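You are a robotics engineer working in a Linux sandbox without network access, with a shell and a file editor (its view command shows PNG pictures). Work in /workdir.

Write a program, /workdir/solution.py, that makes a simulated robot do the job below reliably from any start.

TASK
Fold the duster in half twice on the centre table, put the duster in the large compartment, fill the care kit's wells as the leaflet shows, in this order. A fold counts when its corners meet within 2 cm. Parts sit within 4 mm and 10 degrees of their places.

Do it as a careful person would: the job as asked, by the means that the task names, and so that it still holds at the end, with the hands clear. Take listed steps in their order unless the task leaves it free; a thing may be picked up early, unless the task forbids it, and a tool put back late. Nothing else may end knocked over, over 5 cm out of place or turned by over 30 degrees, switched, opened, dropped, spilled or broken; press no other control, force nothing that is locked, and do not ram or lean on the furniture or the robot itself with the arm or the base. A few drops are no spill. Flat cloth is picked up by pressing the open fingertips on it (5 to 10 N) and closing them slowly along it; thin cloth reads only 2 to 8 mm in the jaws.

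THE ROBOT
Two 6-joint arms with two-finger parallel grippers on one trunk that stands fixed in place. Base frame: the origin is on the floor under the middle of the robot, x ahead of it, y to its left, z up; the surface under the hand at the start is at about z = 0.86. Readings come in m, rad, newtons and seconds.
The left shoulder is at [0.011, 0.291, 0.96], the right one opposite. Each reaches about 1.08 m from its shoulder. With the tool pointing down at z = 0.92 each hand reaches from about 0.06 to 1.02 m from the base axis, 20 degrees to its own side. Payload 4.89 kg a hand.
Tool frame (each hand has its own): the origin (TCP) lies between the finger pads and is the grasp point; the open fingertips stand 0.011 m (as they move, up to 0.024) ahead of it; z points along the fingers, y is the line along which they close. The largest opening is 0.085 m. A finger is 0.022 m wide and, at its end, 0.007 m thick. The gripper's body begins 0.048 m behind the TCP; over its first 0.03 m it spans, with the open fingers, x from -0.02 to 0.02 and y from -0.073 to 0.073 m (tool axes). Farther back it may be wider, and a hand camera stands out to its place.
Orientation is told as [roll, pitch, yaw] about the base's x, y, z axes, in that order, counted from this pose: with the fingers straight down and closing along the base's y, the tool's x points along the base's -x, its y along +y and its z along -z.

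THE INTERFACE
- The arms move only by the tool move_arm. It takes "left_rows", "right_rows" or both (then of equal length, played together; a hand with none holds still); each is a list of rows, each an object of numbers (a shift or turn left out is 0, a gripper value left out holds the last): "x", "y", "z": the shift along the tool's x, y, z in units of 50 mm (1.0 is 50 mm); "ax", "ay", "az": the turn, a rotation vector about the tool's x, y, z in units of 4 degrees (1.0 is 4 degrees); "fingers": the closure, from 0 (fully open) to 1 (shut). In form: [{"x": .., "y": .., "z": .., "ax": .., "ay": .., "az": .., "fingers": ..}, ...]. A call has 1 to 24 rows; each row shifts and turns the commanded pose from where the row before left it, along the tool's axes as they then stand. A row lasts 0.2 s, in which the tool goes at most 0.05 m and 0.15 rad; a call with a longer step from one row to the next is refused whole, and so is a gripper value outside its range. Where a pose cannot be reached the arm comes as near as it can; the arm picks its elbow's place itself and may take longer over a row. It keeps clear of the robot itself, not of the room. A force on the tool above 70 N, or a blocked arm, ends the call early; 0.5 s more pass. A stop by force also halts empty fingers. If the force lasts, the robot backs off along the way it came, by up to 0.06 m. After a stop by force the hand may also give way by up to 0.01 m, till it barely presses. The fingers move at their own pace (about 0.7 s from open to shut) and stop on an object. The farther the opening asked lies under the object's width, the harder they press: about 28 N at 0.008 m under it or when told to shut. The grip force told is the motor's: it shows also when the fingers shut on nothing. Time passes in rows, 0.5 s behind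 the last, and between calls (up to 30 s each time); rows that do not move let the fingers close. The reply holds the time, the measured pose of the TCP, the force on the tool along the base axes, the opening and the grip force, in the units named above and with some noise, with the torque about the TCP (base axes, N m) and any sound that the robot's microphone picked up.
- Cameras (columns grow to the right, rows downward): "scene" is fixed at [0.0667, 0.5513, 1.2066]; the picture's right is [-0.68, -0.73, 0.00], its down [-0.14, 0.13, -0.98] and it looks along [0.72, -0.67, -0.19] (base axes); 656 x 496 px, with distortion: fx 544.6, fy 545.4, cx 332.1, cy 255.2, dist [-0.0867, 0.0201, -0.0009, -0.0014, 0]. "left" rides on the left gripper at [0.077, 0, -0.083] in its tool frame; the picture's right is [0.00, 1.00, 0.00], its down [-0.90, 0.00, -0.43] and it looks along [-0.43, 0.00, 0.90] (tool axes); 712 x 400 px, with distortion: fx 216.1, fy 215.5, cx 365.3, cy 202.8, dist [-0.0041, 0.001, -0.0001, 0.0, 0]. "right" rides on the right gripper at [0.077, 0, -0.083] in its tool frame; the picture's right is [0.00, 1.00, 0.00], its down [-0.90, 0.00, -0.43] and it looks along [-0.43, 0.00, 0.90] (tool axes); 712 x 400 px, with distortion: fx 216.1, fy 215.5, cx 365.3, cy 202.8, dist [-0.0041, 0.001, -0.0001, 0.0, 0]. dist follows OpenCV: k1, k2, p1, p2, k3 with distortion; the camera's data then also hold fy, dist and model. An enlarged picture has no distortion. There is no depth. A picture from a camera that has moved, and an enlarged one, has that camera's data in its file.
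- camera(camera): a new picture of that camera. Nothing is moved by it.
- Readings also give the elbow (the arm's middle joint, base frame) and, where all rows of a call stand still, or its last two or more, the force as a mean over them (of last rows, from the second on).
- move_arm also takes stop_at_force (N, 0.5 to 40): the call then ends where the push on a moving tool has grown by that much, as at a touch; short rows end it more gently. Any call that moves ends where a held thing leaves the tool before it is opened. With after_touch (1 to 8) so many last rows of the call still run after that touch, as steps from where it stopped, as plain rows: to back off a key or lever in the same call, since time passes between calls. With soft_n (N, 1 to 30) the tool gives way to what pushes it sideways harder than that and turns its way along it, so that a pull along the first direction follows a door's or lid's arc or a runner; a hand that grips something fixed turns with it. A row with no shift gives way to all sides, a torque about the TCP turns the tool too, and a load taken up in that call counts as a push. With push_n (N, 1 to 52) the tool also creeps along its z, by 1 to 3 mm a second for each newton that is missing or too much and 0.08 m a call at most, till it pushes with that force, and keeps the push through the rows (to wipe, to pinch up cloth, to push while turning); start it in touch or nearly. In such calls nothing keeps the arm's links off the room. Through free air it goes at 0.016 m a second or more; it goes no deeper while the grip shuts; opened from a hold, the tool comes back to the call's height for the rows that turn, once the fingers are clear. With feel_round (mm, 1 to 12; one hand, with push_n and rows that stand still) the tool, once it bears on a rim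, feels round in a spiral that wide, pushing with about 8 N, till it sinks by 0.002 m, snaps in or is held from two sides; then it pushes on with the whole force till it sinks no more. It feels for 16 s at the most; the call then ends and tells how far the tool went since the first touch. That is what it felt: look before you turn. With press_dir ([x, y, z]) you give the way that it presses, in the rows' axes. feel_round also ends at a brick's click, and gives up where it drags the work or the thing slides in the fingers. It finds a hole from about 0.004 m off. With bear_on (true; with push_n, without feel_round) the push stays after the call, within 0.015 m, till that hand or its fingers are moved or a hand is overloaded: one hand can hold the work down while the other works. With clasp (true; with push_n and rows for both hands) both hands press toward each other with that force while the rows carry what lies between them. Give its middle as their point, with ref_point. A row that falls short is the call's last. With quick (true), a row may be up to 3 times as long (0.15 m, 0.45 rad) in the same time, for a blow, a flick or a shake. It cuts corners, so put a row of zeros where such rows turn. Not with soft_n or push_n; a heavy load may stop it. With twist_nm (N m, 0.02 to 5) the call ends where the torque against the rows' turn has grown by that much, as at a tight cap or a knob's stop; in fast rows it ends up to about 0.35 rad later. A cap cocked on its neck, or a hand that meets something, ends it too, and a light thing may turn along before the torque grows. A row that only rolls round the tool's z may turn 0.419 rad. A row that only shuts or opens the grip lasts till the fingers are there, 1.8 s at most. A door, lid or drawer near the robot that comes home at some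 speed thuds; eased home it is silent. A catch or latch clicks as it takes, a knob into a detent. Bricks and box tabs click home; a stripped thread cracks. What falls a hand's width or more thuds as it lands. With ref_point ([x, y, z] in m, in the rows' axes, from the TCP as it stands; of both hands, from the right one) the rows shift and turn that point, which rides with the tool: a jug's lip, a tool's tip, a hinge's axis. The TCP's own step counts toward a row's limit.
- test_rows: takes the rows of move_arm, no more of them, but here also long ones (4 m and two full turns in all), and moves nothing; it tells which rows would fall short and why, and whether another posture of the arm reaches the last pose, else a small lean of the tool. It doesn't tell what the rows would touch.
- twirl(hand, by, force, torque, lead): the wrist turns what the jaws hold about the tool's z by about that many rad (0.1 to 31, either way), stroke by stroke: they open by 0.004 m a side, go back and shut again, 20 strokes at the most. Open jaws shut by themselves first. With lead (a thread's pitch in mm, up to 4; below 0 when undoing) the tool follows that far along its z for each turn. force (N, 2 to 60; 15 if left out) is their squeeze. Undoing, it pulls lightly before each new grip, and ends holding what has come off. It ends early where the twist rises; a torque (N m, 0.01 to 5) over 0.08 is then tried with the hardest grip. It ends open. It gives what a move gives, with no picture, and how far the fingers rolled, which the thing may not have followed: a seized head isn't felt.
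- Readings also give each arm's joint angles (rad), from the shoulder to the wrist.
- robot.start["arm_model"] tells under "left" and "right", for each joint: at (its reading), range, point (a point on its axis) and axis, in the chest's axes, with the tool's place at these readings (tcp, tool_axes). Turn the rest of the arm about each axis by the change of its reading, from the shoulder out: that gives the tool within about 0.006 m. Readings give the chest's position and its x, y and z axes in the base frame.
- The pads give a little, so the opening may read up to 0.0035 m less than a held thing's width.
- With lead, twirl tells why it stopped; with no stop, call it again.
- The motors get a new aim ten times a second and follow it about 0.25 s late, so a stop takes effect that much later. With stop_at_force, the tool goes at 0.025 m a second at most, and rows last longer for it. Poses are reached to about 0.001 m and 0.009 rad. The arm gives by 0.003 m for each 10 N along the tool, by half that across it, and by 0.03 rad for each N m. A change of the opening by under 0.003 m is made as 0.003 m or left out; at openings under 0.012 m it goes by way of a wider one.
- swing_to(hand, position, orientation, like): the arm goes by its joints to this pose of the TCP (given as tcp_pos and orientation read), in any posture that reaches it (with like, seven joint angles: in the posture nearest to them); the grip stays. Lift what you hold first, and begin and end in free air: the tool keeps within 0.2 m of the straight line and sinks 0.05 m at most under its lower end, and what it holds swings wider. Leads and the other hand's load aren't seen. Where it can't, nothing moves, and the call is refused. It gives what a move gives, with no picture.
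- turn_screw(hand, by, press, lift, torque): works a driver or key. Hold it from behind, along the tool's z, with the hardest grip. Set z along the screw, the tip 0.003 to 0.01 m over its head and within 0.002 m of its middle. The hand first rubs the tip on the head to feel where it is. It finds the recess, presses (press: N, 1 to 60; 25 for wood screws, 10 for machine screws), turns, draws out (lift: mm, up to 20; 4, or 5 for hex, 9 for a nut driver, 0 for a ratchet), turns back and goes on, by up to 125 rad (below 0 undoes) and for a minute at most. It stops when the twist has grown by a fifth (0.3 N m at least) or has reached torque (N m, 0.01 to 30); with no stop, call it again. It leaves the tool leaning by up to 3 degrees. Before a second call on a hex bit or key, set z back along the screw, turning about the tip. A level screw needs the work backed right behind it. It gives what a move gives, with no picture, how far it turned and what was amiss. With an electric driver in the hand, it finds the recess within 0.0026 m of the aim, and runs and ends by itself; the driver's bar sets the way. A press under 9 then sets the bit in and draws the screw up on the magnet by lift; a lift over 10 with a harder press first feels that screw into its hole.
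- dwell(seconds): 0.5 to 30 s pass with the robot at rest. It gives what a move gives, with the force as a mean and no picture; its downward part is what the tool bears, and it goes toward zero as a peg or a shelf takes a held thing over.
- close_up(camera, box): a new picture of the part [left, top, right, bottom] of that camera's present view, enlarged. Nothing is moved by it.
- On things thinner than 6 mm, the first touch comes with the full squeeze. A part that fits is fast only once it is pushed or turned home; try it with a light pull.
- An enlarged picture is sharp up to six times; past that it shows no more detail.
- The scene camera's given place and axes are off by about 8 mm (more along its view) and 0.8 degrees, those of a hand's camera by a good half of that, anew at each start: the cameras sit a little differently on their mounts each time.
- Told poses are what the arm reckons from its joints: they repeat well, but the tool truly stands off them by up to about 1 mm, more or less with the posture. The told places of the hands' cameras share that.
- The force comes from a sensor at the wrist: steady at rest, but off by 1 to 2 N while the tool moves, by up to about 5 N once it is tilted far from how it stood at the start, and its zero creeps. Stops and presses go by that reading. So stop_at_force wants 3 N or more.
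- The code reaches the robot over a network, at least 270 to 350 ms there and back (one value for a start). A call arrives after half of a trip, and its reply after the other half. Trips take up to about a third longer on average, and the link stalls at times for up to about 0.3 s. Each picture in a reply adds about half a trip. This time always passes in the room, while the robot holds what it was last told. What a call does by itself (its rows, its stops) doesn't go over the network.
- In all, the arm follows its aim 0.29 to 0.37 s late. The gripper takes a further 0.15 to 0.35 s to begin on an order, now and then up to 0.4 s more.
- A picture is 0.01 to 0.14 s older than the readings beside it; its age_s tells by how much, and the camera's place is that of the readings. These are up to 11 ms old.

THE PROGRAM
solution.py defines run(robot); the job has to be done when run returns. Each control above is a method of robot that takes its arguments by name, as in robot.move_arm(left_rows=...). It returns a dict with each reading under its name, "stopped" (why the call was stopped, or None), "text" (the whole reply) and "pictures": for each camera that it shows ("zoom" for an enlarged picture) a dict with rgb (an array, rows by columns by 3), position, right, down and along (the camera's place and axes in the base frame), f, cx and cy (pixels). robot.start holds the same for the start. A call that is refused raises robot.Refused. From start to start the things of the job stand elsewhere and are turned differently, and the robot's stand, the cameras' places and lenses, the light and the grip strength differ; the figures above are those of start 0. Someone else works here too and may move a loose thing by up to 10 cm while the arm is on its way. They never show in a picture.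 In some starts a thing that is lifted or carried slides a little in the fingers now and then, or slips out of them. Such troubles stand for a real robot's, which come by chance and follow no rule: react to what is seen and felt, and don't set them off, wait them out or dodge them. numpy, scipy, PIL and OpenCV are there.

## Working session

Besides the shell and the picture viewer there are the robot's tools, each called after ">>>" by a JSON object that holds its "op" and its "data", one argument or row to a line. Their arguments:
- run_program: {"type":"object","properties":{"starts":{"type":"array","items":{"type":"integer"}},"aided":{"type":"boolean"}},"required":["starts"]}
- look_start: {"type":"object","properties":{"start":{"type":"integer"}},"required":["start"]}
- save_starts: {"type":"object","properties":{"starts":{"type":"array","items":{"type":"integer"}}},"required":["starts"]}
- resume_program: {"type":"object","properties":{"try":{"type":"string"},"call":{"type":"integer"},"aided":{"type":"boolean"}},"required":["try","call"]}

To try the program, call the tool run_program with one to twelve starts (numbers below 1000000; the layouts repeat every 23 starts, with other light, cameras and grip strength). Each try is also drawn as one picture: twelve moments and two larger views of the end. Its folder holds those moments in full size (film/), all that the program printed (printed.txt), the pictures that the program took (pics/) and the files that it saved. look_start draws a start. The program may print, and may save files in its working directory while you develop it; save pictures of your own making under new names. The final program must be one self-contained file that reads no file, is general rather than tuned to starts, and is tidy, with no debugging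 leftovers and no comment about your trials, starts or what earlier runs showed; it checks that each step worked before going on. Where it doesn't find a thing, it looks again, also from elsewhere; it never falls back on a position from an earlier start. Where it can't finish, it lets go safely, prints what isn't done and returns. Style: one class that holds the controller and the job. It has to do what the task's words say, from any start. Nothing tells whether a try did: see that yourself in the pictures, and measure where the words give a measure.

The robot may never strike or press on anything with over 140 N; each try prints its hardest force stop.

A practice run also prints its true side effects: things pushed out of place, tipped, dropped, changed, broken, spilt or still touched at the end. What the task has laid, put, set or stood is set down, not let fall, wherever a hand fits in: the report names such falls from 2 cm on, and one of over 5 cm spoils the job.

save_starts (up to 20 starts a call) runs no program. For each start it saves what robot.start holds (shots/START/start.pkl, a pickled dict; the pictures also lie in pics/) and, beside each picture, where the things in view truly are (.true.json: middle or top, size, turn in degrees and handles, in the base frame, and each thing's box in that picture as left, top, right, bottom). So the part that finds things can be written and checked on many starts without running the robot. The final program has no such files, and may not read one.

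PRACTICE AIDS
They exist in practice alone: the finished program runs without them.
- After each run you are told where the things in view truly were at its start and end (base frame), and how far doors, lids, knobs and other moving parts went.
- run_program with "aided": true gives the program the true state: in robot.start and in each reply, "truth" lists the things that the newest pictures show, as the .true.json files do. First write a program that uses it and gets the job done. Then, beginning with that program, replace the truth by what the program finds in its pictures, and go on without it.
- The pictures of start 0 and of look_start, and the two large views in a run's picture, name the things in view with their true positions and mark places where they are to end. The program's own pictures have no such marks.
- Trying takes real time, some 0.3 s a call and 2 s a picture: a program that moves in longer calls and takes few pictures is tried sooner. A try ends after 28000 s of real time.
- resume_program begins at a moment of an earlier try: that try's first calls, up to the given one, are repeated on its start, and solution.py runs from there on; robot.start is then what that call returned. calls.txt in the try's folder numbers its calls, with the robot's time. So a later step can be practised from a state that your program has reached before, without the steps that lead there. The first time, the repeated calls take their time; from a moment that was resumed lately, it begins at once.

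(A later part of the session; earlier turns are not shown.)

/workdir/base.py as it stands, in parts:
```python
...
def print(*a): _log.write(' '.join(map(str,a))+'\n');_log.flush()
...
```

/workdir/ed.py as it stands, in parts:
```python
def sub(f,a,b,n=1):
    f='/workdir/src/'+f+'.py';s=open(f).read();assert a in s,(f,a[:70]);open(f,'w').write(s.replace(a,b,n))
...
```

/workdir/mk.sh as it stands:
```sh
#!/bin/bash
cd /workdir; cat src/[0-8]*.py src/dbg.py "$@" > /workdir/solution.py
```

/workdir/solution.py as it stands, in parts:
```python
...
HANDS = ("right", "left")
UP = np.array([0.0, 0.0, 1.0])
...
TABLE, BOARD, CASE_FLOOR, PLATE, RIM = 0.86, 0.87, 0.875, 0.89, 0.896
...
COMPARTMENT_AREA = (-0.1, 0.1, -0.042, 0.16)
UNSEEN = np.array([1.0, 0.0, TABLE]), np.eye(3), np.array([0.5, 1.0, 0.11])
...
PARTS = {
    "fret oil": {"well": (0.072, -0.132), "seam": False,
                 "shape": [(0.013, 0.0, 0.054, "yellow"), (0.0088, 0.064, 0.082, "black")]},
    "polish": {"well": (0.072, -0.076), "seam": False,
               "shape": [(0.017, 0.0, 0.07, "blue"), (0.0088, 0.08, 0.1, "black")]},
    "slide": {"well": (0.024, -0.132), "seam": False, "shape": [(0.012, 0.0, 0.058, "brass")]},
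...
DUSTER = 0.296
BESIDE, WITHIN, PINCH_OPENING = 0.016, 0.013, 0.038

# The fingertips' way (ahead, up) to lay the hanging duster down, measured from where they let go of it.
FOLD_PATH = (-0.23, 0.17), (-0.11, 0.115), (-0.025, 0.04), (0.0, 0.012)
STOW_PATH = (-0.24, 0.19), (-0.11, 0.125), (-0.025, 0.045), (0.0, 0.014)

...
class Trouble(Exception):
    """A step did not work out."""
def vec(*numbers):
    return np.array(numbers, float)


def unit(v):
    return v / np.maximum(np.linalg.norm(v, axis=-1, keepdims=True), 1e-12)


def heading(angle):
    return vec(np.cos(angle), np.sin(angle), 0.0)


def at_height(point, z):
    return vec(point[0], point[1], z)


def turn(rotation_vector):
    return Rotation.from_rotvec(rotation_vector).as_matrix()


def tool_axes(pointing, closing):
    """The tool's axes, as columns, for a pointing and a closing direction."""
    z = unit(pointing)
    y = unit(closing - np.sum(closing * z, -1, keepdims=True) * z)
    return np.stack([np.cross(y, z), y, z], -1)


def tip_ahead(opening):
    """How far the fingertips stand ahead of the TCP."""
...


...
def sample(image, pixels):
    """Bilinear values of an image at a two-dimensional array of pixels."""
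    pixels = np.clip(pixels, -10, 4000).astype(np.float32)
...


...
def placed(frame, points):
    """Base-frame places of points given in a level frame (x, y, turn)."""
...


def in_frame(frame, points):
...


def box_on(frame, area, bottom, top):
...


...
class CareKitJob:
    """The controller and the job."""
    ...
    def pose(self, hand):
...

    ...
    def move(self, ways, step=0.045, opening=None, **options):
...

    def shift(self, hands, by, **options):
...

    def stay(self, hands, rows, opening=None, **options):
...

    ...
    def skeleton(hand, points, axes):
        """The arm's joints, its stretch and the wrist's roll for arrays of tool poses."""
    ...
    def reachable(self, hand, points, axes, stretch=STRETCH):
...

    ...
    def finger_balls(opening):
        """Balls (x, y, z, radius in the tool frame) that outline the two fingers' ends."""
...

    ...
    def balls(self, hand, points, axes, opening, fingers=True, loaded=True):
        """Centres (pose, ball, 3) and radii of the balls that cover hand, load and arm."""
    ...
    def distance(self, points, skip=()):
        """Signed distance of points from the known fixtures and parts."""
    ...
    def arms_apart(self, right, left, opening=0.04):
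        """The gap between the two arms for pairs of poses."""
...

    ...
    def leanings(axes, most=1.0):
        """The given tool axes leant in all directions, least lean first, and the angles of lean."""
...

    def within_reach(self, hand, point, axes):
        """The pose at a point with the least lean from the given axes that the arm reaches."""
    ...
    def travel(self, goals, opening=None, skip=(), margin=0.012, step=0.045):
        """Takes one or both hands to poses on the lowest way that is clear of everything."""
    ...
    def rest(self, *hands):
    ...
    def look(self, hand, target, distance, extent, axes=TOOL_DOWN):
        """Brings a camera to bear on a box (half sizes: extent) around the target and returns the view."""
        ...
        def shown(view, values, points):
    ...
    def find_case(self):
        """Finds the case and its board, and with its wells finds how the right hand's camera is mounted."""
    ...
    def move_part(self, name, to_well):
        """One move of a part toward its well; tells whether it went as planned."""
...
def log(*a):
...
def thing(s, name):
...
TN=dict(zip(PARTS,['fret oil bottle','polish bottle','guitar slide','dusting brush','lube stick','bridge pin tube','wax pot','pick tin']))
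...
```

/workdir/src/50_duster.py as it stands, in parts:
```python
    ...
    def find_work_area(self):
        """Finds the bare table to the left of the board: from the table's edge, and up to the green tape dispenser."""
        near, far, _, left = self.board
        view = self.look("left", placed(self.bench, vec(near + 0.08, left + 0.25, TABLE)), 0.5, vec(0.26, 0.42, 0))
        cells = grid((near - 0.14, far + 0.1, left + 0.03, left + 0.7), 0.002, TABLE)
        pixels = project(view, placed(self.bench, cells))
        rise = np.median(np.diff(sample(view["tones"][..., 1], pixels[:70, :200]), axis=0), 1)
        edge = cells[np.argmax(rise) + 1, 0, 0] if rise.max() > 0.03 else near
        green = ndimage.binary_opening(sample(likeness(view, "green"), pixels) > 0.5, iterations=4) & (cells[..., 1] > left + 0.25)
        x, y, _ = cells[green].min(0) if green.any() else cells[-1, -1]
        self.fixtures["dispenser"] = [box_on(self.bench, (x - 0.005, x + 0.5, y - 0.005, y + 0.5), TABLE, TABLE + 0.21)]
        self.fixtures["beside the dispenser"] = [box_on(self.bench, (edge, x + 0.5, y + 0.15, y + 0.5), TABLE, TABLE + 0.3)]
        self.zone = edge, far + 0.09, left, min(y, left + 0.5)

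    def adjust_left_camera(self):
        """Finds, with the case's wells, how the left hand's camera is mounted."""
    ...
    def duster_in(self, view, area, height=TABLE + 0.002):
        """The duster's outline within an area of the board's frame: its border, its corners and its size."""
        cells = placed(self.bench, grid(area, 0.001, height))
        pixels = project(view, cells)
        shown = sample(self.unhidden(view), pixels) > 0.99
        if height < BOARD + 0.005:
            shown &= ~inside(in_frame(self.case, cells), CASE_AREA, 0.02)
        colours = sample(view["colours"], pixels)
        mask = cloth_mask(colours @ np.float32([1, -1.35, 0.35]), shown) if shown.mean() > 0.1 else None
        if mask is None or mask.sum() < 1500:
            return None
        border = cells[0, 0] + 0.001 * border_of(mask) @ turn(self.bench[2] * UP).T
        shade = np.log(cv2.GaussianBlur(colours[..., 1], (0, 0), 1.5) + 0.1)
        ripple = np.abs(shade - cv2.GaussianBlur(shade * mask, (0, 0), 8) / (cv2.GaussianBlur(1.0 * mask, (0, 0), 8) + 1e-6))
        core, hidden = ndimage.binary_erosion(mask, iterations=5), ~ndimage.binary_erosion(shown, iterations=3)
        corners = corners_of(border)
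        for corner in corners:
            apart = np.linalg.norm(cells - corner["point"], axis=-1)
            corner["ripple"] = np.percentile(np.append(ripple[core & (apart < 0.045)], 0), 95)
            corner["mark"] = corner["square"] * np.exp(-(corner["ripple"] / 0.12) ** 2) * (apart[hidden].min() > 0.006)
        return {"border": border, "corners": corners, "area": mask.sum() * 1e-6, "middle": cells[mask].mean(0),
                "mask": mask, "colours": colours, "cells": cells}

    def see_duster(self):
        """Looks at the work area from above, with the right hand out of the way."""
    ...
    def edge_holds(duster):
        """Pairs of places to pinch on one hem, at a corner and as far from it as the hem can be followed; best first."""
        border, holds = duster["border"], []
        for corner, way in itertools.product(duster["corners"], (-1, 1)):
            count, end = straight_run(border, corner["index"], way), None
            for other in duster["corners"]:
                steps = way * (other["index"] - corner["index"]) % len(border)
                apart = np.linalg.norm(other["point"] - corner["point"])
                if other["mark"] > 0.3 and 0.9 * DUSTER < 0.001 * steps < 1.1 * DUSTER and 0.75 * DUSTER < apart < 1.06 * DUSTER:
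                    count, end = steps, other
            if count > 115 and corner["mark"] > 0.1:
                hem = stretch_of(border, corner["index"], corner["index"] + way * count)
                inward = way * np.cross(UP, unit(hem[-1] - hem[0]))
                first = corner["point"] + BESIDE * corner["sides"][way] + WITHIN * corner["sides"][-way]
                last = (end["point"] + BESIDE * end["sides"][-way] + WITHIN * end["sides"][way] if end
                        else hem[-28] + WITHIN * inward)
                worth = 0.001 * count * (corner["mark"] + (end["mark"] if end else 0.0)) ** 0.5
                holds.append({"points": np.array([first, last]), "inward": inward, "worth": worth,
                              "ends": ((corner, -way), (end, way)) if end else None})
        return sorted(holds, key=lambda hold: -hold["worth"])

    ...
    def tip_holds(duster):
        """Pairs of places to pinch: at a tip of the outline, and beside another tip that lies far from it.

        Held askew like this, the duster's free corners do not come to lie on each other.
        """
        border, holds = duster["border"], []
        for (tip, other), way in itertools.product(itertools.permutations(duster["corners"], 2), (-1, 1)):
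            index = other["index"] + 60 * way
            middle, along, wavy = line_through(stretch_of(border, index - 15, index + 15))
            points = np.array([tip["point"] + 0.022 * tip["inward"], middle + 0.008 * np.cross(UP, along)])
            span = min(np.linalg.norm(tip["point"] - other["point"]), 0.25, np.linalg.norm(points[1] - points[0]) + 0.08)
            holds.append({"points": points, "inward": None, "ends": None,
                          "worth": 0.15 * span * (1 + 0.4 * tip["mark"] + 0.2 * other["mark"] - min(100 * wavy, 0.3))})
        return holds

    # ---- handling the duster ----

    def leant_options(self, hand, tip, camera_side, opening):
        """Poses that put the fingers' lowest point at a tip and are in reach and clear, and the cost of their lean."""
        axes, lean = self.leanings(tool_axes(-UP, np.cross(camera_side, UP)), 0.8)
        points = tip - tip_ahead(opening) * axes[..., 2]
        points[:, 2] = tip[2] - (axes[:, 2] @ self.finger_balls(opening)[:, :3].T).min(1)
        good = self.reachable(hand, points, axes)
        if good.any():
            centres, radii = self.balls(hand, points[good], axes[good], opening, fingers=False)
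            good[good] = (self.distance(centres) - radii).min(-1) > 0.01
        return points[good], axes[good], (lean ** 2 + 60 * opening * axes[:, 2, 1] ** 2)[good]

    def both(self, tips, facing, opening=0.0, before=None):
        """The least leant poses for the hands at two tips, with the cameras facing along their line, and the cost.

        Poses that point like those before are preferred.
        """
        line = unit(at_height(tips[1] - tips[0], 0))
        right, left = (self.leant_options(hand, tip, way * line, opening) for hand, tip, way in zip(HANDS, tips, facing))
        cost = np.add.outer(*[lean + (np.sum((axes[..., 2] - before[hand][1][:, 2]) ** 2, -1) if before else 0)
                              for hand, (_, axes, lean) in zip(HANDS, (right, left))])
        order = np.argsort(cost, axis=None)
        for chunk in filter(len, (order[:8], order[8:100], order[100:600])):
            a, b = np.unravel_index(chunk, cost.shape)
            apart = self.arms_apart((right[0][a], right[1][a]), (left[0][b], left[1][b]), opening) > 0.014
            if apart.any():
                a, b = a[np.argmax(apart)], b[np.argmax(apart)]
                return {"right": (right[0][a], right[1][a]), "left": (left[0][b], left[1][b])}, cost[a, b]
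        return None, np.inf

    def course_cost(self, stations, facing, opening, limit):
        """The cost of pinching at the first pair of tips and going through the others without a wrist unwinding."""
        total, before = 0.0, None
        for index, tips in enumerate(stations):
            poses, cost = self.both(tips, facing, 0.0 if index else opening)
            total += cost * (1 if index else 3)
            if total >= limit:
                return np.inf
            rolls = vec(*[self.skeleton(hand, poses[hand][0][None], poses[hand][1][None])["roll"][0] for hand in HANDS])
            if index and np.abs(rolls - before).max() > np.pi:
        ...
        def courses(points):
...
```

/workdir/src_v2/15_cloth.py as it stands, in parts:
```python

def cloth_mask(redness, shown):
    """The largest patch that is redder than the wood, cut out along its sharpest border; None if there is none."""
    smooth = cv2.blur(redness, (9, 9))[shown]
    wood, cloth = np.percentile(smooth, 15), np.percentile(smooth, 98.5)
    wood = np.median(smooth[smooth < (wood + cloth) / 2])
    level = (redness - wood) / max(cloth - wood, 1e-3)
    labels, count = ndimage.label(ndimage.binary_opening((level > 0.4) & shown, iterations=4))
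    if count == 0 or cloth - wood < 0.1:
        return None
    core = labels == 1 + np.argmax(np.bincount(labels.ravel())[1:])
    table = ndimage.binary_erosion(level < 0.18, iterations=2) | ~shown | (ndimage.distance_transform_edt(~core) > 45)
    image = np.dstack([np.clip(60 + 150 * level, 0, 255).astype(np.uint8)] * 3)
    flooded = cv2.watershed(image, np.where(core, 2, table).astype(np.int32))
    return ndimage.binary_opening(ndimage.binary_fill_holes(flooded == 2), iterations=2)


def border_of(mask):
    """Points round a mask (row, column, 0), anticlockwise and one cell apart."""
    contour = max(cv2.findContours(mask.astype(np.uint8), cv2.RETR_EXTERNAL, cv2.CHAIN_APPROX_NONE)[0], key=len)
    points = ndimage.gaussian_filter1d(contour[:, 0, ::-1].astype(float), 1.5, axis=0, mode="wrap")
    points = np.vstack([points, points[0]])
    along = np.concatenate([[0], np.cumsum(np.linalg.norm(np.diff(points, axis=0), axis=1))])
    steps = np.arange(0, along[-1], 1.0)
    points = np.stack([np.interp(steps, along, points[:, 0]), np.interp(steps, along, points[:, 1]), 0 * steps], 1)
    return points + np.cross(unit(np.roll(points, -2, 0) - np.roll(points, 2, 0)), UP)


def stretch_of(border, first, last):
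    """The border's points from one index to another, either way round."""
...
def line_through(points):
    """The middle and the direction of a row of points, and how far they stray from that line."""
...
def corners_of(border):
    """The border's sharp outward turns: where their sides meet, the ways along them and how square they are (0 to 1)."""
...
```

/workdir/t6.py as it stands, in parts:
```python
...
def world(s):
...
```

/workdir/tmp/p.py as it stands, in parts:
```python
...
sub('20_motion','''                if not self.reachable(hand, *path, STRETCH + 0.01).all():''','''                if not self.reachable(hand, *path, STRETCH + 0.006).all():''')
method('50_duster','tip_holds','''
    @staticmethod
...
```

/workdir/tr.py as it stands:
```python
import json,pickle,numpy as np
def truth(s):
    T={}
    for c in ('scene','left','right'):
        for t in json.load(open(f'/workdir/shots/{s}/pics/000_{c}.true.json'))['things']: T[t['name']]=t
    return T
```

View /workdir/v/a.png

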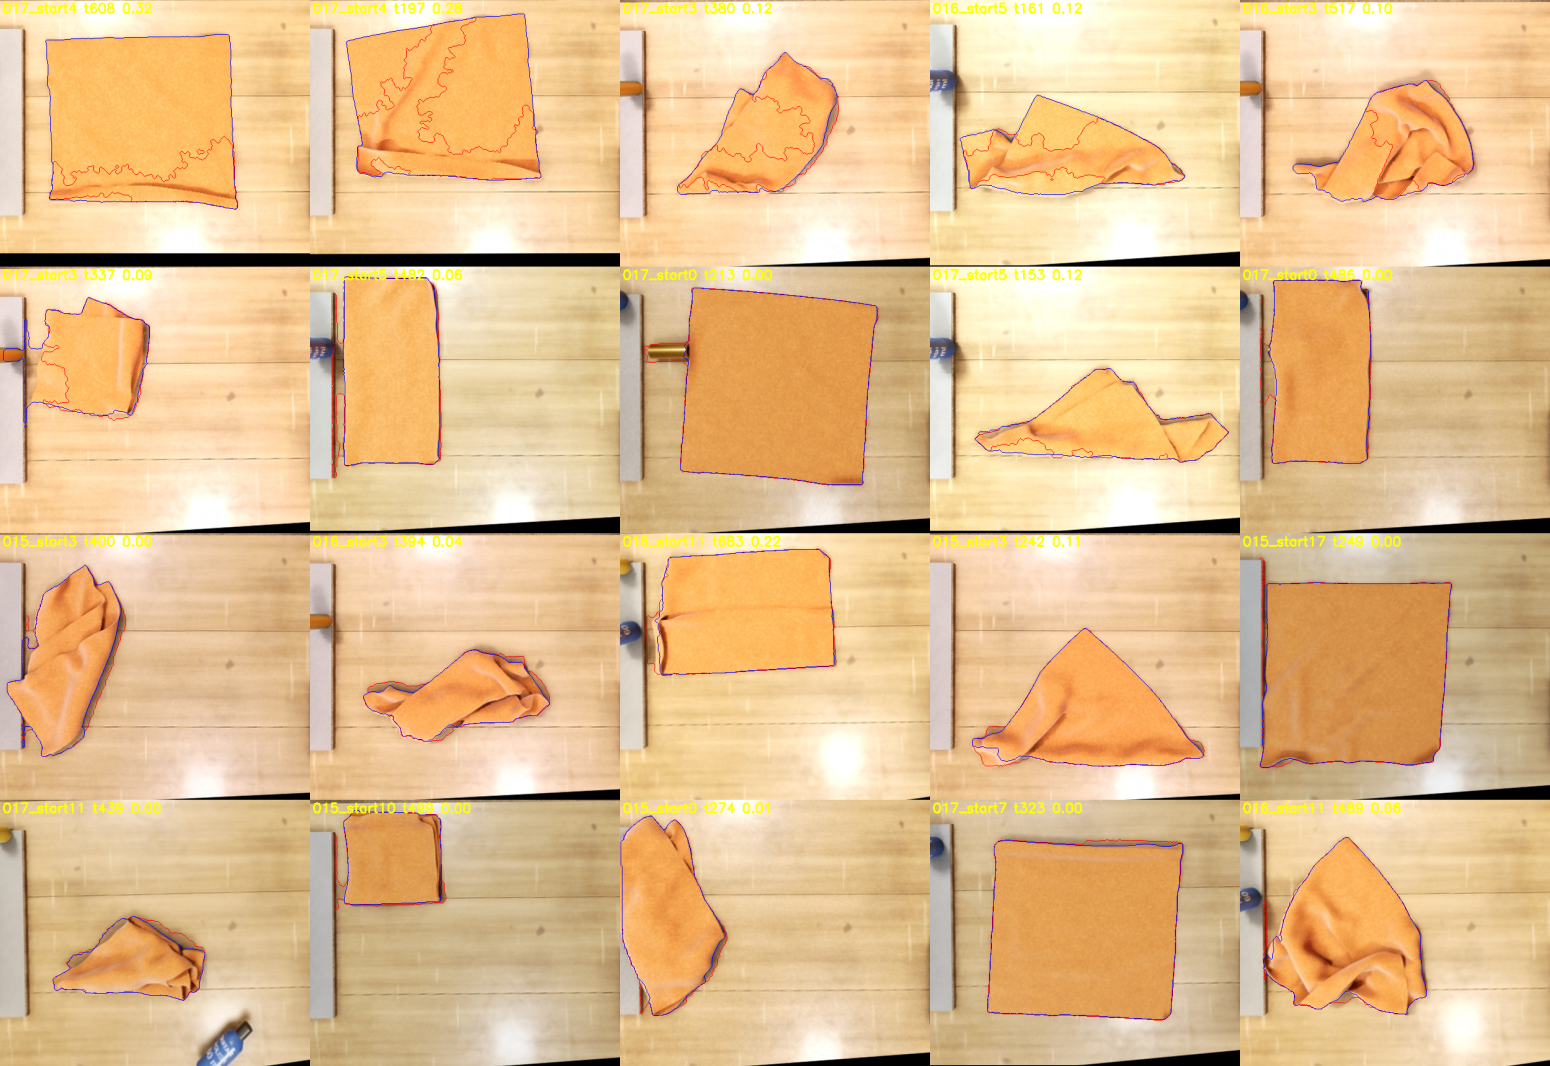

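```bash
cd /workdir; rm tmp/plans.pkl; rm -rf src_v3; cp -r src src_v3; cat > tmp/a.py <<'E'
from ed import *
import re
s=open('src/15_cloth.py').read()
a=s.index('def cloth_mask');b=s.index('def border_of')
s=s[:a]+'''def cloth_mask(colours, clipped, shown):
    """The largest patch that is redder than the wood, cut out along its sharpest border; None if there is none.

    The larger the share of the picture whose red is clipped, the more the lack of blue counts instead.
    """
    yellow = 0.12 + 0.4 * min(8 * clipped, 1)
    redness = colours @ np.float32([1, yellow - 1.35, 0.35 - yellow])
    smooth = cv2.blur(redness, (9, 9))[shown]
    wood, peak = np.percentile(smooth, (50, 99))
    wood = np.median(smooth[smooth <= (wood + peak) / 2])
    contrast = np.median(smooth[smooth >= 0.6 * wood + 0.4 * peak]) - wood
    level = (redness - wood) / max(contrast, 1e-3)
    labels, count = ndimage.label(ndimage.binary_opening((level > 0.55) & shown, iterations=5))
    if count == 0 or contrast < 0.1:
        return None
    core = labels == 1 + np.argmax(np.bincount(labels.ravel())[1:])
    table = ndimage.binary_erosion(level < 0.25, iterations=2) | ~shown | (ndimage.distance_transform_edt(~core) > 45)
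    image = np.dstack([np.clip(60 + 130 * level, 0, 255).astype(np.uint8)] * 3)
    flooded = cv2.watershed(image, np.where(core, 2, table).astype(np.int32))
    return ndimage.binary_opening(ndimage.binary_fill_holes(flooded == 2), iterations=2)


'''+s[b:]
open('src/15_cloth.py','w').write(s)
sub('50_duster','''        colours = sample(view["colours"], pixels)
        mask = cloth_mask(colours @ np.float32([1, -1.35, 0.35]), shown) if shown.mean() > 0.1 else None''',
'''        colours, raw = sample(view["colours"], pixels), sample(view["rgb"], pixels)
        clipped = np.mean((raw[..., 0] > 251) & (raw[..., 2] < 130))
        mask = cloth_mask(colours, clipped, shown) if shown.mean() > 0.1 else None''')
sub('50_duster','''                last = (end["point"] + BESIDE * end["sides"][-way] + WITHIN * end["sides"][way] if end
                        else hem[-28] + WITHIN * inward)
''','''                last = (end["point"] + BESIDE * end["sides"][-way] + WITHIN * end["sides"][way] if end
                        else hem[-28] + WITHIN * inward)
                if end:
                    first, last = first + P["deep"] * corner["sides"][-way], last + P["deep"] * end["sides"][way]
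''')
sub('50_duster','index = other["index"] + 60 * way','index = other["index"] + 85 * way')
sub('50_duster','points = np.array([tip["point"] + 0.022 * tip["inward"], middle + 0.008 * np.cross(UP, along)])','points = np.array([tip["point"] + 0.024 * tip["inward"], middle + 0.012 * np.cross(UP, along)])')
s=open('src/50_duster.py').read()
a=s.index('    # ---- handling the duster ----')
s=s[:a]+'''    # ---- handling the duster ----

    def leant_options(self, hand, tip, camera_side, opening):
        """Poses that put the fingertips at a place and are in reach and clear, and the cost of their lean.

        Open fingers lean only about their closing direction, so that both touch, and the corners that touch are aimed.
        """
        upright = tool_axes(-UP, np.cross(camera_side, UP))
        if opening:
            lean, twist = np.reshape(np.meshgrid(0.05 * np.arange(-14, 15), 0.3 * np.arange(-2, 3)), (2, -1))
            axes = turn(np.outer(twist, UP)) @ turn(np.outer(lean, upright[:, 1])) @ upright
        else:
            (axes, lean), twist = self.leanings(upright, 0.8), 0.0
        corner = np.clip(6 * axes[:, 2, :1], -1, 1) * (0.009 if opening else 0.0)
        points = tip - tip_ahead(opening) * axes[..., 2] + corner * axes[..., 0]
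        points[:, 2] = tip[2] - (axes[:, 2] @ self.finger_balls(opening)[:, :3].T).min(1)
        good = self.reachable(hand, points, axes)
        if good.any():
            centres, radii = self.balls(hand, points[good], axes[good], opening, fingers=False)
            good[good] = (self.distance(centres) - radii).min(-1) > 0.01
        return points[good], axes[good], (lean ** 2 + twist ** 2)[good]

    def both(self, tips, facing, opening=0.0, before=None):
        """The least leant poses for the hands at two tips, with the cameras facing along their line, and the cost.

        Poses that point like those before are preferred.
        """
        line = unit(at_height(tips[1] - tips[0], 0))
        right, left = (self.leant_options(hand, tip, way * line, opening) for hand, tip, way in zip(HANDS, tips, facing))
        cost = np.add.outer(*[lean + (np.sum((axes[..., 2] - before[hand][1][:, 2]) ** 2, -1) if before else 0)
                              for hand, (_, axes, lean) in zip(HANDS, (right, left))])
        order = np.argsort(cost, axis=None)
        for chunk in filter(len, (order[:8], order[8:100], order[100:600])):
            a, b = np.unravel_index(chunk, cost.shape)
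            apart = self.arms_apart((right[0][a], right[1][a]), (left[0][b], left[1][b]), opening) > 0.014
            if apart.any():
                a, b = a[np.argmax(apart)], b[np.argmax(apart)]
                return {"right": (right[0][a], right[1][a]), "left": (left[0][b], left[1][b])}, cost[a, b]
        return None, np.inf

    def course_cost(self, stations, facing, opening, limit):
        """The cost of pinching at the first pair of tips and going through the others without a wrist unwinding."""
        total, before = 0.0, None
        for index, tips in enumerate(stations):
            poses, cost = self.both(tips, facing, 0.0 if index else opening)
            total += cost * (0.5 if index else 3)
            if total >= limit:
                return np.inf
            rolls = vec(*[self.skeleton(hand, poses[hand][0][None], poses[hand][1][None])["roll"][0] for hand in HANDS])
            if index and np.abs(rolls - before).max() > np.pi:
                return np.inf
            before = rolls
        return total

    def best_course(self, points, courses, opening):
        """Shares two places to pinch out to the hands, and picks the cameras' facing and one of the courses.

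        A course has a cost, and a way that gives the fingertips' stations for the span between them.
        """
        best, span = {"cost": np.inf}, np.linalg.norm(points[1] - points[0])
        for shared, (extra, way) in itertools.product((points, points[::-1]), courses):
            stations = way(span)
            extra += 0.1 * (1 - unit(shared[1] - shared[0]) @ unit(stations[0][1] - stations[0][0]))
            for facing in ((1, -1), (-1, -1), (1, 1), (-1, 1)):
                cost = extra + self.course_cost([shared, stations[0], stations[-1]], facing, opening, best["cost"] - extra)
                if cost < best["cost"]:
                    best = {"cost": cost, "points": shared, "way": way, "facing": facing, "opening": opening}
        return best if best["cost"] < np.inf else None

    def lead(self, plan, stations, step):
        """Takes the shut hands through pairs of tips; their line turns without shrinking. Tells whether the cloth slipped."""
        ways, now = [self.aim], self.tips()
        for tips in stations:
            first, last = now[1] - now[0], tips[1] - tips[0]
            angle = np.arctan2(np.cross(first, last)[2], first @ last)
            count = int(max(abs(angle) / 0.25, np.linalg.norm(tips - now, axis=1).max() / 0.12)) + 1
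            for share in np.arange(1, count + 1) / count:
                line = (1 - share) * turn(share * angle * UP) @ first + share * turn((share - 1) * angle * UP) @ last
                middle = (1 - share) * now.mean(0) + share * tips.mean(0)
                poses = self.both(middle + np.outer([-0.5, 0.5], line), plan["facing"], before=ways[-1])[0]
                ways += [poses] if poses else []
            now = tips
        if len(ways) == 1:
            raise Trouble("the duster is out of the hands' reach")
        stop = self.move(ways[1:], step, 0.0)
        if stop and "left the tool" not in stop:
            raise Trouble("the arms were stopped: " + stop)
        return bool(stop)

    def tips(self):
        return np.array([point + tip_ahead(0) * axes[:, 2] for point, axes in map(self.pose, HANDS)])

    def span(self):
        return np.linalg.norm(np.diff(self.tips(), axis=0))

    def pinching(self):
        return np.array([0.0014 < self.width(hand) < 0.02 for hand in HANDS])

    def pinch(self, plan):
        """Presses the open fingertips on the cloth, closes them slowly and lifts a little; tells which hands hold it."""
        poses, _ = self.both(plan["points"], plan["facing"], plan["opening"])
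        self.travel({hand: self.within_reach(hand, point + 0.06 * UP, axes) for hand, (point, axes) in poses.items()}, plan["opening"])
        self.move([{hand: (point - back * axes[:, 2], axes) for hand, (point, axes) in poses.items()} for back in (0.025, 0.008)], 0.02)
        self.stay(HANDS, 5, push_n=P["push"])
        self.note("pressed")
        if self.stay(HANDS, 7, np.linspace(plan["opening"], 0, 8)[1:], push_n=P["push"]):
            self.stay(HANDS, 3, 0.0)
        self.note("shut")
        self.shift(HANDS, 0.02 * UP, step=0.007, opening=0.0)
        self.note("lifted")
        return self.pinching()

    def release(self, opening=0.03, rise=0.07):
        self.stay(HANDS, 4, np.linspace(0.012, opening, 4))
        self.note("opened")
        self.move([{hand: self.within_reach(hand, point + rise * UP, axes) for hand, (point, axes) in self.aim.items()}], 0.02)

    def tauten(self):
        """Draws the left hand away from the right till the cloth between them is straight; returns their distance."""
        tips, span = self.tips(), self.span()
        if span < 0.365 and self.shift(["left"], (0.37 - span) * unit(tips[1] - tips[0]), step=0.004, stop_at_force=3):
            self.note("taut")
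            return self.span() - 0.012
        return self.span()

    def over_the_edge(self, length, start=-0.045):
        """The way that lays down what hangs so far from the fingertips: down beyond the table's edge and in over it.

        The edge sweeps the hem backward, so that it cannot tuck under.
        """
        near, _, right, left = self.zone

        def way(span):
            y = right + np.clip((left - right - span) / 2, 0.045, 0.055)
            return [placed(self.bench, np.array([(near + s, y, TABLE + h), (near + s, y + span, TABLE + h)]))
                    for s, h in ((start, length + 0.05), (start, 0.025 + 0.25 * length), (0.05, 0.04), (length, 0.025), (length + 0.03, 0.013))]
        return way

    def lay(self, plan, slack=False):
        """Lifts the pinched duster till it hangs and lays it down along the plan's way; tells whether both hands kept it."""
        stations = plan["way"](self.span())
        lifted = at_height(self.tips().T, [0.6 * stations[0][0, 2] + 0.4 * TABLE] * 2).T
        slipped = self.lead(plan, [lifted], 0.025)
        self.note("up")
        if slipped or not self.pinching().all():
            self.let_down()
            return False
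        slipped = self.lead(plan, stations[:1], 0.03)
        self.note("hang")
        if slack and not slipped:
            stations = plan["way"](self.tauten())
        if slipped or self.lead(plan, stations[1:], 0.018):
            self.let_down()
            return False
        self.note("down")
        self.release()
        return True

    def let_down(self):
        """Drags whatever the hands still hold onto the work area, lets go of it and lifts the hands."""
        self.aim = {hand: self.pose(hand) for hand in HANDS}
        near, _, right, _ = self.zone
        if self.pinching().any():
            tips = in_frame(self.bench, self.tips())
            by = np.maximum(vec(near + 0.22, right + 0.06, TABLE + 0.03) - tips.min(0), vec(0, 0, -1)) @ turn(self.bench[2] * UP).T
            for offset in (at_height(by, 0), by[2] * UP):
                self.move([{hand: self.within_reach(hand, point + offset, axes) for hand, (point, axes) in self.aim.items()}], 0.02, 0.0)
        self.release()

    def spread(self, holds):
        """Lifts the duster by the best of the holds that the hands can take, and drags it out over the table."""
        options = []
        for hold in sorted(holds, key=lambda hold: -hold["worth"]):
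            if options and hold["worth"] < max(option[0] for option in options):
                break
            plan = self.best_course(hold["points"], [(0.0, self.over_the_edge(0.26 - P["deep"] * bool(hold["ends"])))], PINCH_OPENING)
            if plan:
                options.append((hold["worth"] / (1 + 0.4 * plan["cost"]), hold, plan))
        if not options:
            raise Trouble("the duster lies out of the hands' reach")
        _, hold, plan = max(options, key=lambda option: option[0])
        log("SPREAD", "tips" if hold["inward"] is None else "edge", bool(hold["ends"]), hold["worth"], plan["cost"], plan["facing"], self.cloth_err(plan["points"]), P["deep"])
        self.pinch(plan)
        self.lay(plan, slack=hold["inward"] is None)

    def fold(self, points, layers):
        """Lifts the duster by the ends of its middle line and lays it down doubled; tells whether the hands could."""
        plan = self.best_course(points, [(0.0, self.over_the_edge(0.135))], PINCH_OPENING if layers == 1 else P["open"])
        if plan is None:
            return False
        log("FOLD", layers, plan["cost"], plan["facing"], "line", unit(plan["points"][1] - plan["points"][0]), self.crease_err(plan["points"]), P)
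        if self.pinch(plan).all():
            return self.lay(plan)
        self.shift(HANDS, -0.01 * UP, step=0.01)
        self.release()
        return False

    @staticmethod
    def first_crease(duster, hem):
        """The hold half way along the two sides that start at a hem's corners; None if they do not lie straight."""
        border, points, worth = duster["border"], [], hem["worth"]
        for corner, way in hem["ends"]:
            side = stretch_of(border, corner["index"], corner["index"] + 200 * way)
            count = np.argmax(np.linalg.norm(side - corner["point"], axis=1) > DUSTER / 2)
            if count < 100:
                return None
            points.append(side[count])
            worth *= np.exp(-(line_through(side[5:count + 20])[2] / 0.003) ** 2)
        line = points[1] - points[0]
        worth *= (1 + 0.3 * hem["inward"][0]) * (0.93 < np.linalg.norm(line) / DUSTER < 1.05)
        return {"points": points + np.outer([BESIDE, -BESIDE], unit(line)), "worth": worth}

    def second_crease(self, duster):
        """The places to pinch on the line that mirrors the doubled duster's open corners onto each other."""
        middle, along, across, length, width = self.rectangle(duster)
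        across = across * np.sign(across @ heading(self.bench[2]))
        ends = middle - width / 2 * across + np.outer([-0.5, 0.5], length * along)
        for corner in duster["corners"]:
            near = np.linalg.norm(ends - corner["point"], axis=1) < 0.025
            ends[near & (corner["square"] > 0.2)] = at_height(corner["point"], TABLE)
        along = unit(ends[1] - ends[0])
        border = duster["border"] - ends.mean(0)
        across = np.cross(UP, along) * np.sign(np.cross(UP, along) @ across)
        depths = border[np.abs(border @ along) < 0.015] @ across
        return ends.mean(0) + 0.003 * UP + np.outer([depths.min() + P["hem"], depths.max() - P["crease"]], across)

    @staticmethod
    def rectangle(duster):
        """The smallest rectangle round the duster: its middle, the ways along and across it, its length and its width."""
        (x, y), sizes, angle = cv2.minAreaRect(np.float32(1000 * duster["border"][:, :2]))
        along = heading(np.radians(angle + 90 * (sizes[1] > sizes[0])))
        return vec(x / 1000, y / 1000, TABLE), along, np.cross(UP, along), max(sizes) / 1000, min(sizes) / 1000

    def crease_hold(self, duster):
        """The places to pinch at the ends of the folded duster's far side, which is its second crease."""
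        middle, along, across, length, width = self.rectangle(duster)
        out, depth, span = max([(way * along, length, width) for way in (-1, 1)] + [(way * across, width, length) for way in (-1, 1)],
                               key=lambda side: side[0] @ heading(self.bench[2]))
        return middle + 0.005 * UP + (depth / 2 - P["back"]) * out + np.outer([-1, 1], np.cross(UP, out)) * (span / 2 - 0.028)

    def stowing_courses(self):
        """Ways to drag the folded duster over a wall into the compartment."""
        near, far, right, left = COMPARTMENT_AREA
        for angle, side, aside in itertools.product(np.radians([90, 0, 180]), (1, -1), (0.0, 0.012)):
            line = heading(angle)
            away = side * np.cross(line, UP)
            middle = vec((near + far) / 2 - aside * abs(line[0]), (right + left) / 2 + aside * abs(line[1]), CASE_FLOOR)

            def way(span, middle=middle, away=away, line=line):
                return [placed(self.case, middle + s * away + h * UP + np.outer([-0.5, 0.5], span * line)) for s, h in STOW_PATH]
            yield 10 * aside + 0.5 * (away[1] > 0.5) + 0.3 * (away[0] < -0.5), way

    def stow(self, duster, courses=None):
        plan = self.best_course(self.crease_hold(duster), courses or list(self.stowing_courses()), P["open4"])
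        if plan is None:
            raise Trouble("the hands cannot take the duster to the compartment")
        w = plan["way"](0.1)
        log("STOW", plan["cost"], plan["facing"], "away", unit(at_height(w[-1][0] - w[0][0], 0)), self.crease_err(plan["points"]), P)
        self.pinch(plan)
        return self.lay(plan)

    def clear_work_area(self):
        """Stands the parts that are on the duster's side of the board somewhere else."""
        for name in PARTS:
            for _ in range(4):
                if name in self.parts and in_frame(self.bench, self.middle(name))[1] > self.board[3] - 0.065:
                    self.move_part(name, False)

    def fold_duster(self):
        folds = 0
        for _ in range(14):
            try:
                duster = self.see_duster()
                middle, along, _, length, width = self.rectangle(duster)
                self.note("SEEN %d %.2f %.3f %.3f" % (folds, duster["area"] / DUSTER ** 2, length, width))
                if folds == 2:
                    if length < 0.185:
                        return duster
                    folds = 0
                if folds == 1 and width < 0.17 and length > 0.27:
                    folds = 2 if self.fold(self.second_crease(duster), 2) else 0
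                    continue
                holds = self.edge_holds(duster) if duster["area"] > 0.33 * DUSTER ** 2 else []
                creases = [self.first_crease(duster, hold) for hold in holds if hold["ends"]]
                best = max(filter(None, creases), key=lambda hold: hold["worth"], default={"worth": 0.0})
                log("creases", [round(c["worth"], 2) for c in creases if c])
                folds = 0
                if best["worth"] > 0.25 and duster["area"] > 0.68 * DUSTER ** 2:
                    folds = 1 if self.fold(best["points"], 1) else 0
                else:
                    self.spread(holds + self.tip_holds(duster))
            except Trouble as trouble:
                log("TROUBLE", trouble)
                self.let_down()
                folds = 0
        raise Trouble("the duster could not be folded")
'''
open('src/50_duster.py','w').write(s)
sub('00_head','''# The fingertips' way (ahead, up) to lay the hanging duster down, measured from where they let go of it.
FOLD_PATH = (-0.23, 0.17), (-0.11, 0.115), (-0.025, 0.04), (0.0, 0.012)
STOW_PATH = (-0.24, 0.19), (-0.11, 0.125), (-0.025, 0.045), (0.0, 0.014)''',
'''# The fingertips' way (ahead, up) to lay the folded duster in the compartment, measured from the middle of its floor.
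STOW_PATH = (-0.15, 0.19), (-0.08, 0.125), (0.035, 0.045), (0.062, 0.016)
P = {"deep": 0.0, "push": 7, "open": 0.045, "hem": 0.028, "crease": 0.024, "back": 0.022, "open4": 0.052}''')
E
PYTHONPATH=.:$PYTHONPATH python3 tmp/a.py
cat > e12.py <<'E'
def tpose(t,c,n):
    m=vec(*t['centre']);h=CareKitJob.length(n)
    if t['tilt']<5:a=UP
    else:
        a=heading(np.radians(t['yaw']+90))
        rel=m-c;out=vec(0,1,0) if rel[1]>.17 else vec(0,-1,0) if (rel[1]<-.3 and abs(a[1])>.7) else vec(-1,0,0)
        if t['tilt']<60:a=np.cos(np.radians(t['tilt']))*UP+np.sin(np.radians(t['tilt']))*out
        else:a=a*np.sign(a@out)
    return {'foot':m-a*h/2,'axis':a,'mark':1}
def setup(s):
    for t in s.robot.start['truth']:thing(s,t['name']);s._seen=s.__dict__.get('_seen',{});s._seen.setdefault(t['name'],t)
    _c=s.call
    def call(control,**k):
        r=_c(control,**k)
        for t in r.get('truth') or []:s._seen[t['name']]=t
        return r
    s.call=call
    s.rest('left');s.find_case();s.rest('right');s.find_work_area()
    s.fixtures['unseen']=[UNSEEN];s.adjust_left_camera();del s.fixtures['unseen']
    s.parts={n:tpose(s._seen[m],placed(s.case,vec(0,.059,0)),n) for n,m in TN.items() if m in s._seen}
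    s.rest('left');s.clear_work_area()
@guarded
def run(robot):
    s=CareKitJob(robot);LIMIT[0]=1000;setup(s)
    rng=np.random.default_rng(int(abs(s.robot.start['left_tcp_pos'][0]*1e4)+abs(s.robot.start['right_tcp_pos'][1]*1e4)))
    while True:
        P.update(deep=float(rng.choice([0,.03])),open=float(rng.choice([.045,.056])),crease=float(rng.choice([.018,.028])),open4=float(rng.choice([.05,.062])))
        d=s.fold_duster()
        if s.state['time_s']>600:break
        try:
            s.stow(d,[(0.,s.over_the_edge(.135))]);d=s.see_duster();s.note("SEEN 4 %.2f %.3f %.3f"%(d['area']/DUSTER**2,*s.rectangle(d)[3:]))
            if s.state['time_s']>600:break
            s.spread(s.tip_holds(d))
        except Trouble as e:log('TROUBLE',e);s.let_down()
    s.stow(d);s.note('STOWED');s.rest('left');s.look('right',placed(s.case,vec(0,.06,CASE_FLOOR)),.3,vec(.13,.13,0));s.note('END')
E
./mk.sh e12.py
cat > t8.py <<'E'
# cloth planner test on true layouts with the kinematic stand-in
from t6 import *
import solution
def square(j,m,a,b,ang=0):
    e=heading(ang);f=np.cross(UP,e);C=[m+sx*a/2*e+sy*b/2*f for sx,sy in((-1,-1),(1,-1),(1,1),(-1,1))]
    border=np.vstack([np.linspace(C[i],C[(i+1)%4],int(np.linalg.norm(C[i]-C[(i+1)%4])*1000),endpoint=False) for i in range(4)])
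    cs=corners_of(border)
    for c in cs:c['mark']=c['square']
    return {'border':border,'corners':cs,'area':a*b,'middle':m}
solution.log=lambda *a:print('  ',*[np.round(x,2) if isinstance(x,(float,np.ndarray)) else x for x in a if x is not P],end='') if a[0] in('FOLD','STOW','SPREAD') else 0
CareKitJob.cloth_err=CareKitJob.crease_err=lambda *a:''
def note(s,t):
    if t in('pressed','down'):print('',t,np.round([np.degrees(np.arccos(-s.pose(h)[1][2,2])) for h in HANDS]),*([np.round((in_frame(s.bench,s.tips())[0]-vec(s.zone[0],s.zone[2],TABLE))*1000)] if t=='down' else []),end='')
CareKitJob.note=note;CareKitJob.pinching=lambda s:np.array([True,True])
_p=CareKitJob.play;gap=[1,0]
def p(s,paths,*a,**k):
    if len(paths)==2:gap[0]=min(gap[0],s.arms_apart(paths['right'],paths['left'],.0).min());gap[1]=max(gap[1],*[np.degrees(np.arccos(-x[1][:,2,2].clip(-1,1))).max() for x in paths.values()])
    return _p(s,paths,*a,**k)
CareKitJob.play=p
def G():print('  gap %.3f lean %.0f  %.1fs'%(*gap,time.time()-t0));gap[:]=1,0
for s in map(int,sys.argv[1:]):
    j=world(s);print(s,j.case);t0=time.time();j.zone=(-.229,.204,.222,.69);j.fixtures['dispenser']=[box_on(j.bench,(-.03,.5,.685,1.2),TABLE,TABLE+.21)]
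    j.parts={n:p for n,p in j.parts.items() if p['foot'][1]-j.case[1]<.157};w=vec(1,0,0)
    try:
        d=square(j,placed(j.bench,vec(-.05,.41,TABLE)),.29,.29)
        j.spread(j.edge_holds(d));G();j.rest(*HANDS)
        j.fold(max((j.first_crease(d,h) for h in j.edge_holds(d) if h['ends']),key=lambda h:h['worth'])['points'],1);m=j.tips().mean(0)-.06*w;m[2]=TABLE;G();j.rest(*HANDS)
        d=square(j,m,.15,.296)
        j.fold(j.second_crease(d),2);m=j.tips().mean(0)-.06*w;m[2]=TABLE;G();j.rest(*HANDS)
        d=square(j,m,.152,.152);j.stow(d);G();j.rest(*HANDS)
    except Trouble as e:print('  TROUBLE',e)
E
python3 t8.py 3 11 14 19 7
```

```text
3 [ 0.779 -0.22   0.   ]
   SPREAD edge True 0.41 0.01 (1, -1)  0.0 pressed [0. 0.] down [6. 0.] [290.  55.  14.]  gap 0.052 lean 10  1.3s
   FOLD 1 0.0 (1, -1) line [0. 1. 0.]  pressed [0. 0.] down [0. 0.] [165.  55.  13.]  gap 0.052 lean 9  1.7s
   FOLD 2 0.66 (-1, 1) line [-1.  0.  0.]  pressed [ 0. 23.] down [11. 11.] [165.  55.  15.]  gap 0.014 lean 23  2.2s
   STOW 0.47 (-1, 1) away [ 1. -0.  0.]  pressed [14. 14.] down [11. 17.] [ 291. -203.   33.]  gap 0.016 lean 22  4.7s
11 [ 0.829 -0.32   0.   ]
   SPREAD edge True 0.41 0.01 (1, -1)  0.0 pressed [0. 0.] down [6. 0.] [290.  55.  14.]  gap 0.052 lean 21  1.2s
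   FOLD 1 0.0 (1, -1) line [0. 1. 0.]  pressed [0. 0.] down [nan  0.] [165.  55.  13.]  gap 0.052 lean 9  1.5s
   FOLD 2 0.62 (-1, 1) line [-1.  0.  0.]  pressed [ 9. 20.] down [11. 17.] [165.  55.  15.]  gap 0.014 lean 20  2.1s
   STOW 0.67 (-1, 1) away [1. 0. 0.]  pressed [14. 14.] down [ 0. 40.] [ 291. -203.   31.]  gap 0.016 lean 43  4.5s
14 [ 0.829 -0.12   0.   ]
   SPREAD edge True 0.41 0.13 (1, -1)  0.0 pressed [0. 0.] down [29.  0.] [290.  55.  19.]  gap 0.052 lean 41  1.0s
   FOLD 1 0.19 (1, -1) line [0. 1. 0.]  pressed [14.  0.] down [ 6. nan] [165.  55.  14.]  gap 0.045 lean 30  1.2s
  gap 0.092 lean 10  1.5s
   STOW 0.46 (-1, 1) away [ 1. -0.  0.]  pressed [14. 14.] down [11. 17.] [ 291. -203.   33.]  gap 0.016 lean 22  3.9s
19 [ 0.879 -0.22   0.   ]
   SPREAD edge True 0.41 0.12 (1, -1)  0.0 pressed [0. 0.] down [29.  0.] [290.  55.  16.]  gap 0.052 lean 34  1.0s
   FOLD 1 0.07 (1, -1) line [0. 1. 0.]  pressed [9. 0.] down [6. 0.] [165.  55.  14.]  gap 0.045 lean 32  1.2s
   FOLD 2 0.91 (-1, 1) line [1. 0. 0.]  pressed [14. 17.] down [17. 11.] [165.  55.  15.]  gap 0.015 lean 29  1.7s
   STOW 0.6 (-1, 1) away [ 1. -0.  0.]  pressed [14. 14.] down [ 6. 34.] [ 291. -203.   32.]  gap 0.016 lean 38  4.0s
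7 [ 0.879 -0.17   0.   ]
   SPREAD edge True 0.41 0.18 (1, -1)  0.0 pressed [0. 0.] down [34.  0.] [290.  55.  20.]  gap 0.052 lean 35  0.9s
   FOLD 1 0.37 (1, -1) line [0. 1. 0.]  pressed [20.  0.] down [6. 0.] [165.  55.  14.]  gap 0.046 lean 32  1.2s
   FOLD 2 0.91 (-1, 1) line [1. 0. 0.]  pressed [17. 14.] down [17. 11.] [165.  55.  16.]  gap 0.016 lean 23  1.8s
   STOW 0.56 (-1, 1) away [ 1. -0.  0.]  pressed [14. 14.] down [11. 29.] [ 291. -203.   34.]  gap 0.016 lean 32  3.9s/workdir/t8.py:13: RuntimeWarning: invalid value encountered in arccos
  if t in('pressed','down'):print('',t,np.round([np.degrees(np.arccos(-s.pose(h)[1][2,2])) for h in HANDS]),*([np.round((in_frame(s.bench,s.tips())[0]-vec(s.zone[0],s.zone[2],TABLE))*1000)] if t=='down' else []),end='')
```

```bash
cd /workdir; cat > tmp/a.py <<'E'
import os,sys
sys.path.insert(0,'/workdir');os.chdir('/workdir')
from t6 import *
for s in (3,8,4,14,7):
    j=world(s);j.zone=(-.229,.204,.222,.69);j.parts={}
    for ang in (0,-20,-40,20):
      for sx in (.10,.16):
        e=heading(np.radians(ang));f=np.cross(UP,e)
        m=placed(j.bench,vec(-.229+sx+.148*abs(e[1]),.222+.03+.148*f[1]+.075*abs(e[1]),TABLE));pts=m+np.outer([-.048,.05],e)
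        o=[]
        for p in (pts,pts[::-1]):
            for fac in ((-1,1),(1,1),(-1,-1),(1,-1)):o.append(j.both(p,fac,.045)[1])
        print(s,ang,sx,np.round(m[:2],2),np.round(o,2))
E
python3 tmp/a.py
```

```text
3 0 0.1 [0.65 0.18] [0.24  inf  inf  inf 0.13  inf  inf  inf]
3 0 0.16 [0.71 0.18] [0.24  inf  inf  inf  inf  inf  inf  inf]
3 -20 0.1 [0.7 0.2] [ inf  inf  inf  inf 0.23  inf  inf  inf]
3 -20 0.16 [0.76 0.2 ] [0.25 0.37  inf  inf 0.52  inf  inf  inf]
3 -40 0.1 [0.75 0.19] [ inf  inf  inf  inf 0.43  inf  inf  inf]
3 -40 0.16 [0.81 0.19] [0.85 0.85 0.86  inf 0.97  inf  inf  inf]
3 20 0.1 [0.7 0.2] [0.12  inf  inf  inf  inf  inf  inf  inf]
3 20 0.16 [0.76 0.2 ] [0.12 0.28  inf  inf  inf  inf  inf  inf]
8 0 0.1 [0.65 0.23] [ inf  inf  inf  inf 0.26  inf  inf  inf]
8 0 0.16 [0.71 0.23] [0.24  inf  inf  inf  inf  inf  inf  inf]
8 -20 0.1 [0.7  0.25] [0.25 0.33  inf  inf 0.43  inf  inf  inf]
8 -20 0.16 [0.76 0.25] [0.3  0.4  0.43  inf 0.86  inf  inf  inf]
8 -40 0.1 [0.75 0.24] [0.78 0.78 0.82  inf 0.78 0.78 0.82 0.94]
8 -40 0.16 [0.81 0.24] [0.94 0.94 0.94 1.21  inf  inf  inf  inf]
8 20 0.1 [0.7  0.25] [0.12 0.28  inf  inf  inf  inf  inf  inf]
8 20 0.16 [0.76 0.25] [0.12 0.28 0.28  inf  inf  inf  inf  inf]
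4 0 0.1 [0.65 0.28] [0.24  inf  inf  inf 0.48  inf  inf  inf]
4 0 0.16 [0.71 0.28] [0.24 0.37 0.28  inf  inf  inf  inf  inf]
4 -20 0.1 [0.7 0.3] [0.33 0.38 0.42 0.61 0.86  inf  inf  inf]
4 -20 0.16 [0.76 0.3 ] [0.51 0.51 0.54 0.7  1.36  inf  inf  inf]
4 -40 0.1 [0.75 0.29] [ inf  inf  inf  inf 1.36  inf  inf  inf]
4 -40 0.16 [0.81 0.29] [inf inf inf inf inf inf inf inf]
4 20 0.1 [0.7 0.3] [0.15 0.28 0.28  inf  inf  inf  inf  inf]
4 20 0.16 [0.76 0.3 ] [0.15 0.28 0.28  inf 1.36  inf  inf  inf]
14 0 0.1 [0.7  0.28] [0.24 0.37 0.28  inf  inf  inf  inf  inf]
14 0 0.16 [0.76 0.28] [0.27 0.37 0.28  inf  inf  inf  inf  inf]
14 -20 0.1 [0.75 0.3 ] [0.45 0.45 0.49 0.67 1.27 1.63  inf  inf]
14 -20 0.16 [0.81 0.3 ] [0.78 0.78 0.82 1.06  inf  inf  inf  inf]
14 -40 0.1 [0.8  0.29] [inf inf inf inf inf inf inf inf]
14 -40 0.16 [0.86 0.29] [inf inf inf inf inf inf inf inf]
14 20 0.1 [0.75 0.3 ] [0.15 0.28 0.28  inf 1.27 1.63  inf  inf]
14 20 0.16 [0.81 0.3 ] [0.25 0.29 0.34 0.61  inf  inf  inf  inf]
7 0 0.1 [0.75 0.23] [0.24 0.37 0.28  inf  inf  inf  inf  inf]
7 0 0.16 [0.81 0.23] [0.25 0.38 0.37  inf  inf  inf  inf  inf]
7 -20 0.1 [0.8  0.25] [0.34 0.42 0.49  inf 1.27 1.63  inf  inf]
7 -20 0.16 [0.86 0.25] [0.78 0.78 0.86 1.15  inf  inf  inf  inf]
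7 -40 0.1 [0.85 0.24] [inf inf inf inf inf inf inf inf]
7 -40 0.16 [0.91 0.24] [inf inf inf inf inf inf inf inf]
7 20 0.1 [0.8  0.25] [0.15 0.28 0.28  inf 1.36  inf  inf  inf]
7 20 0.16 [0.86 0.25] [0.25 0.31 0.45 0.8   inf  inf  inf  inf]
```

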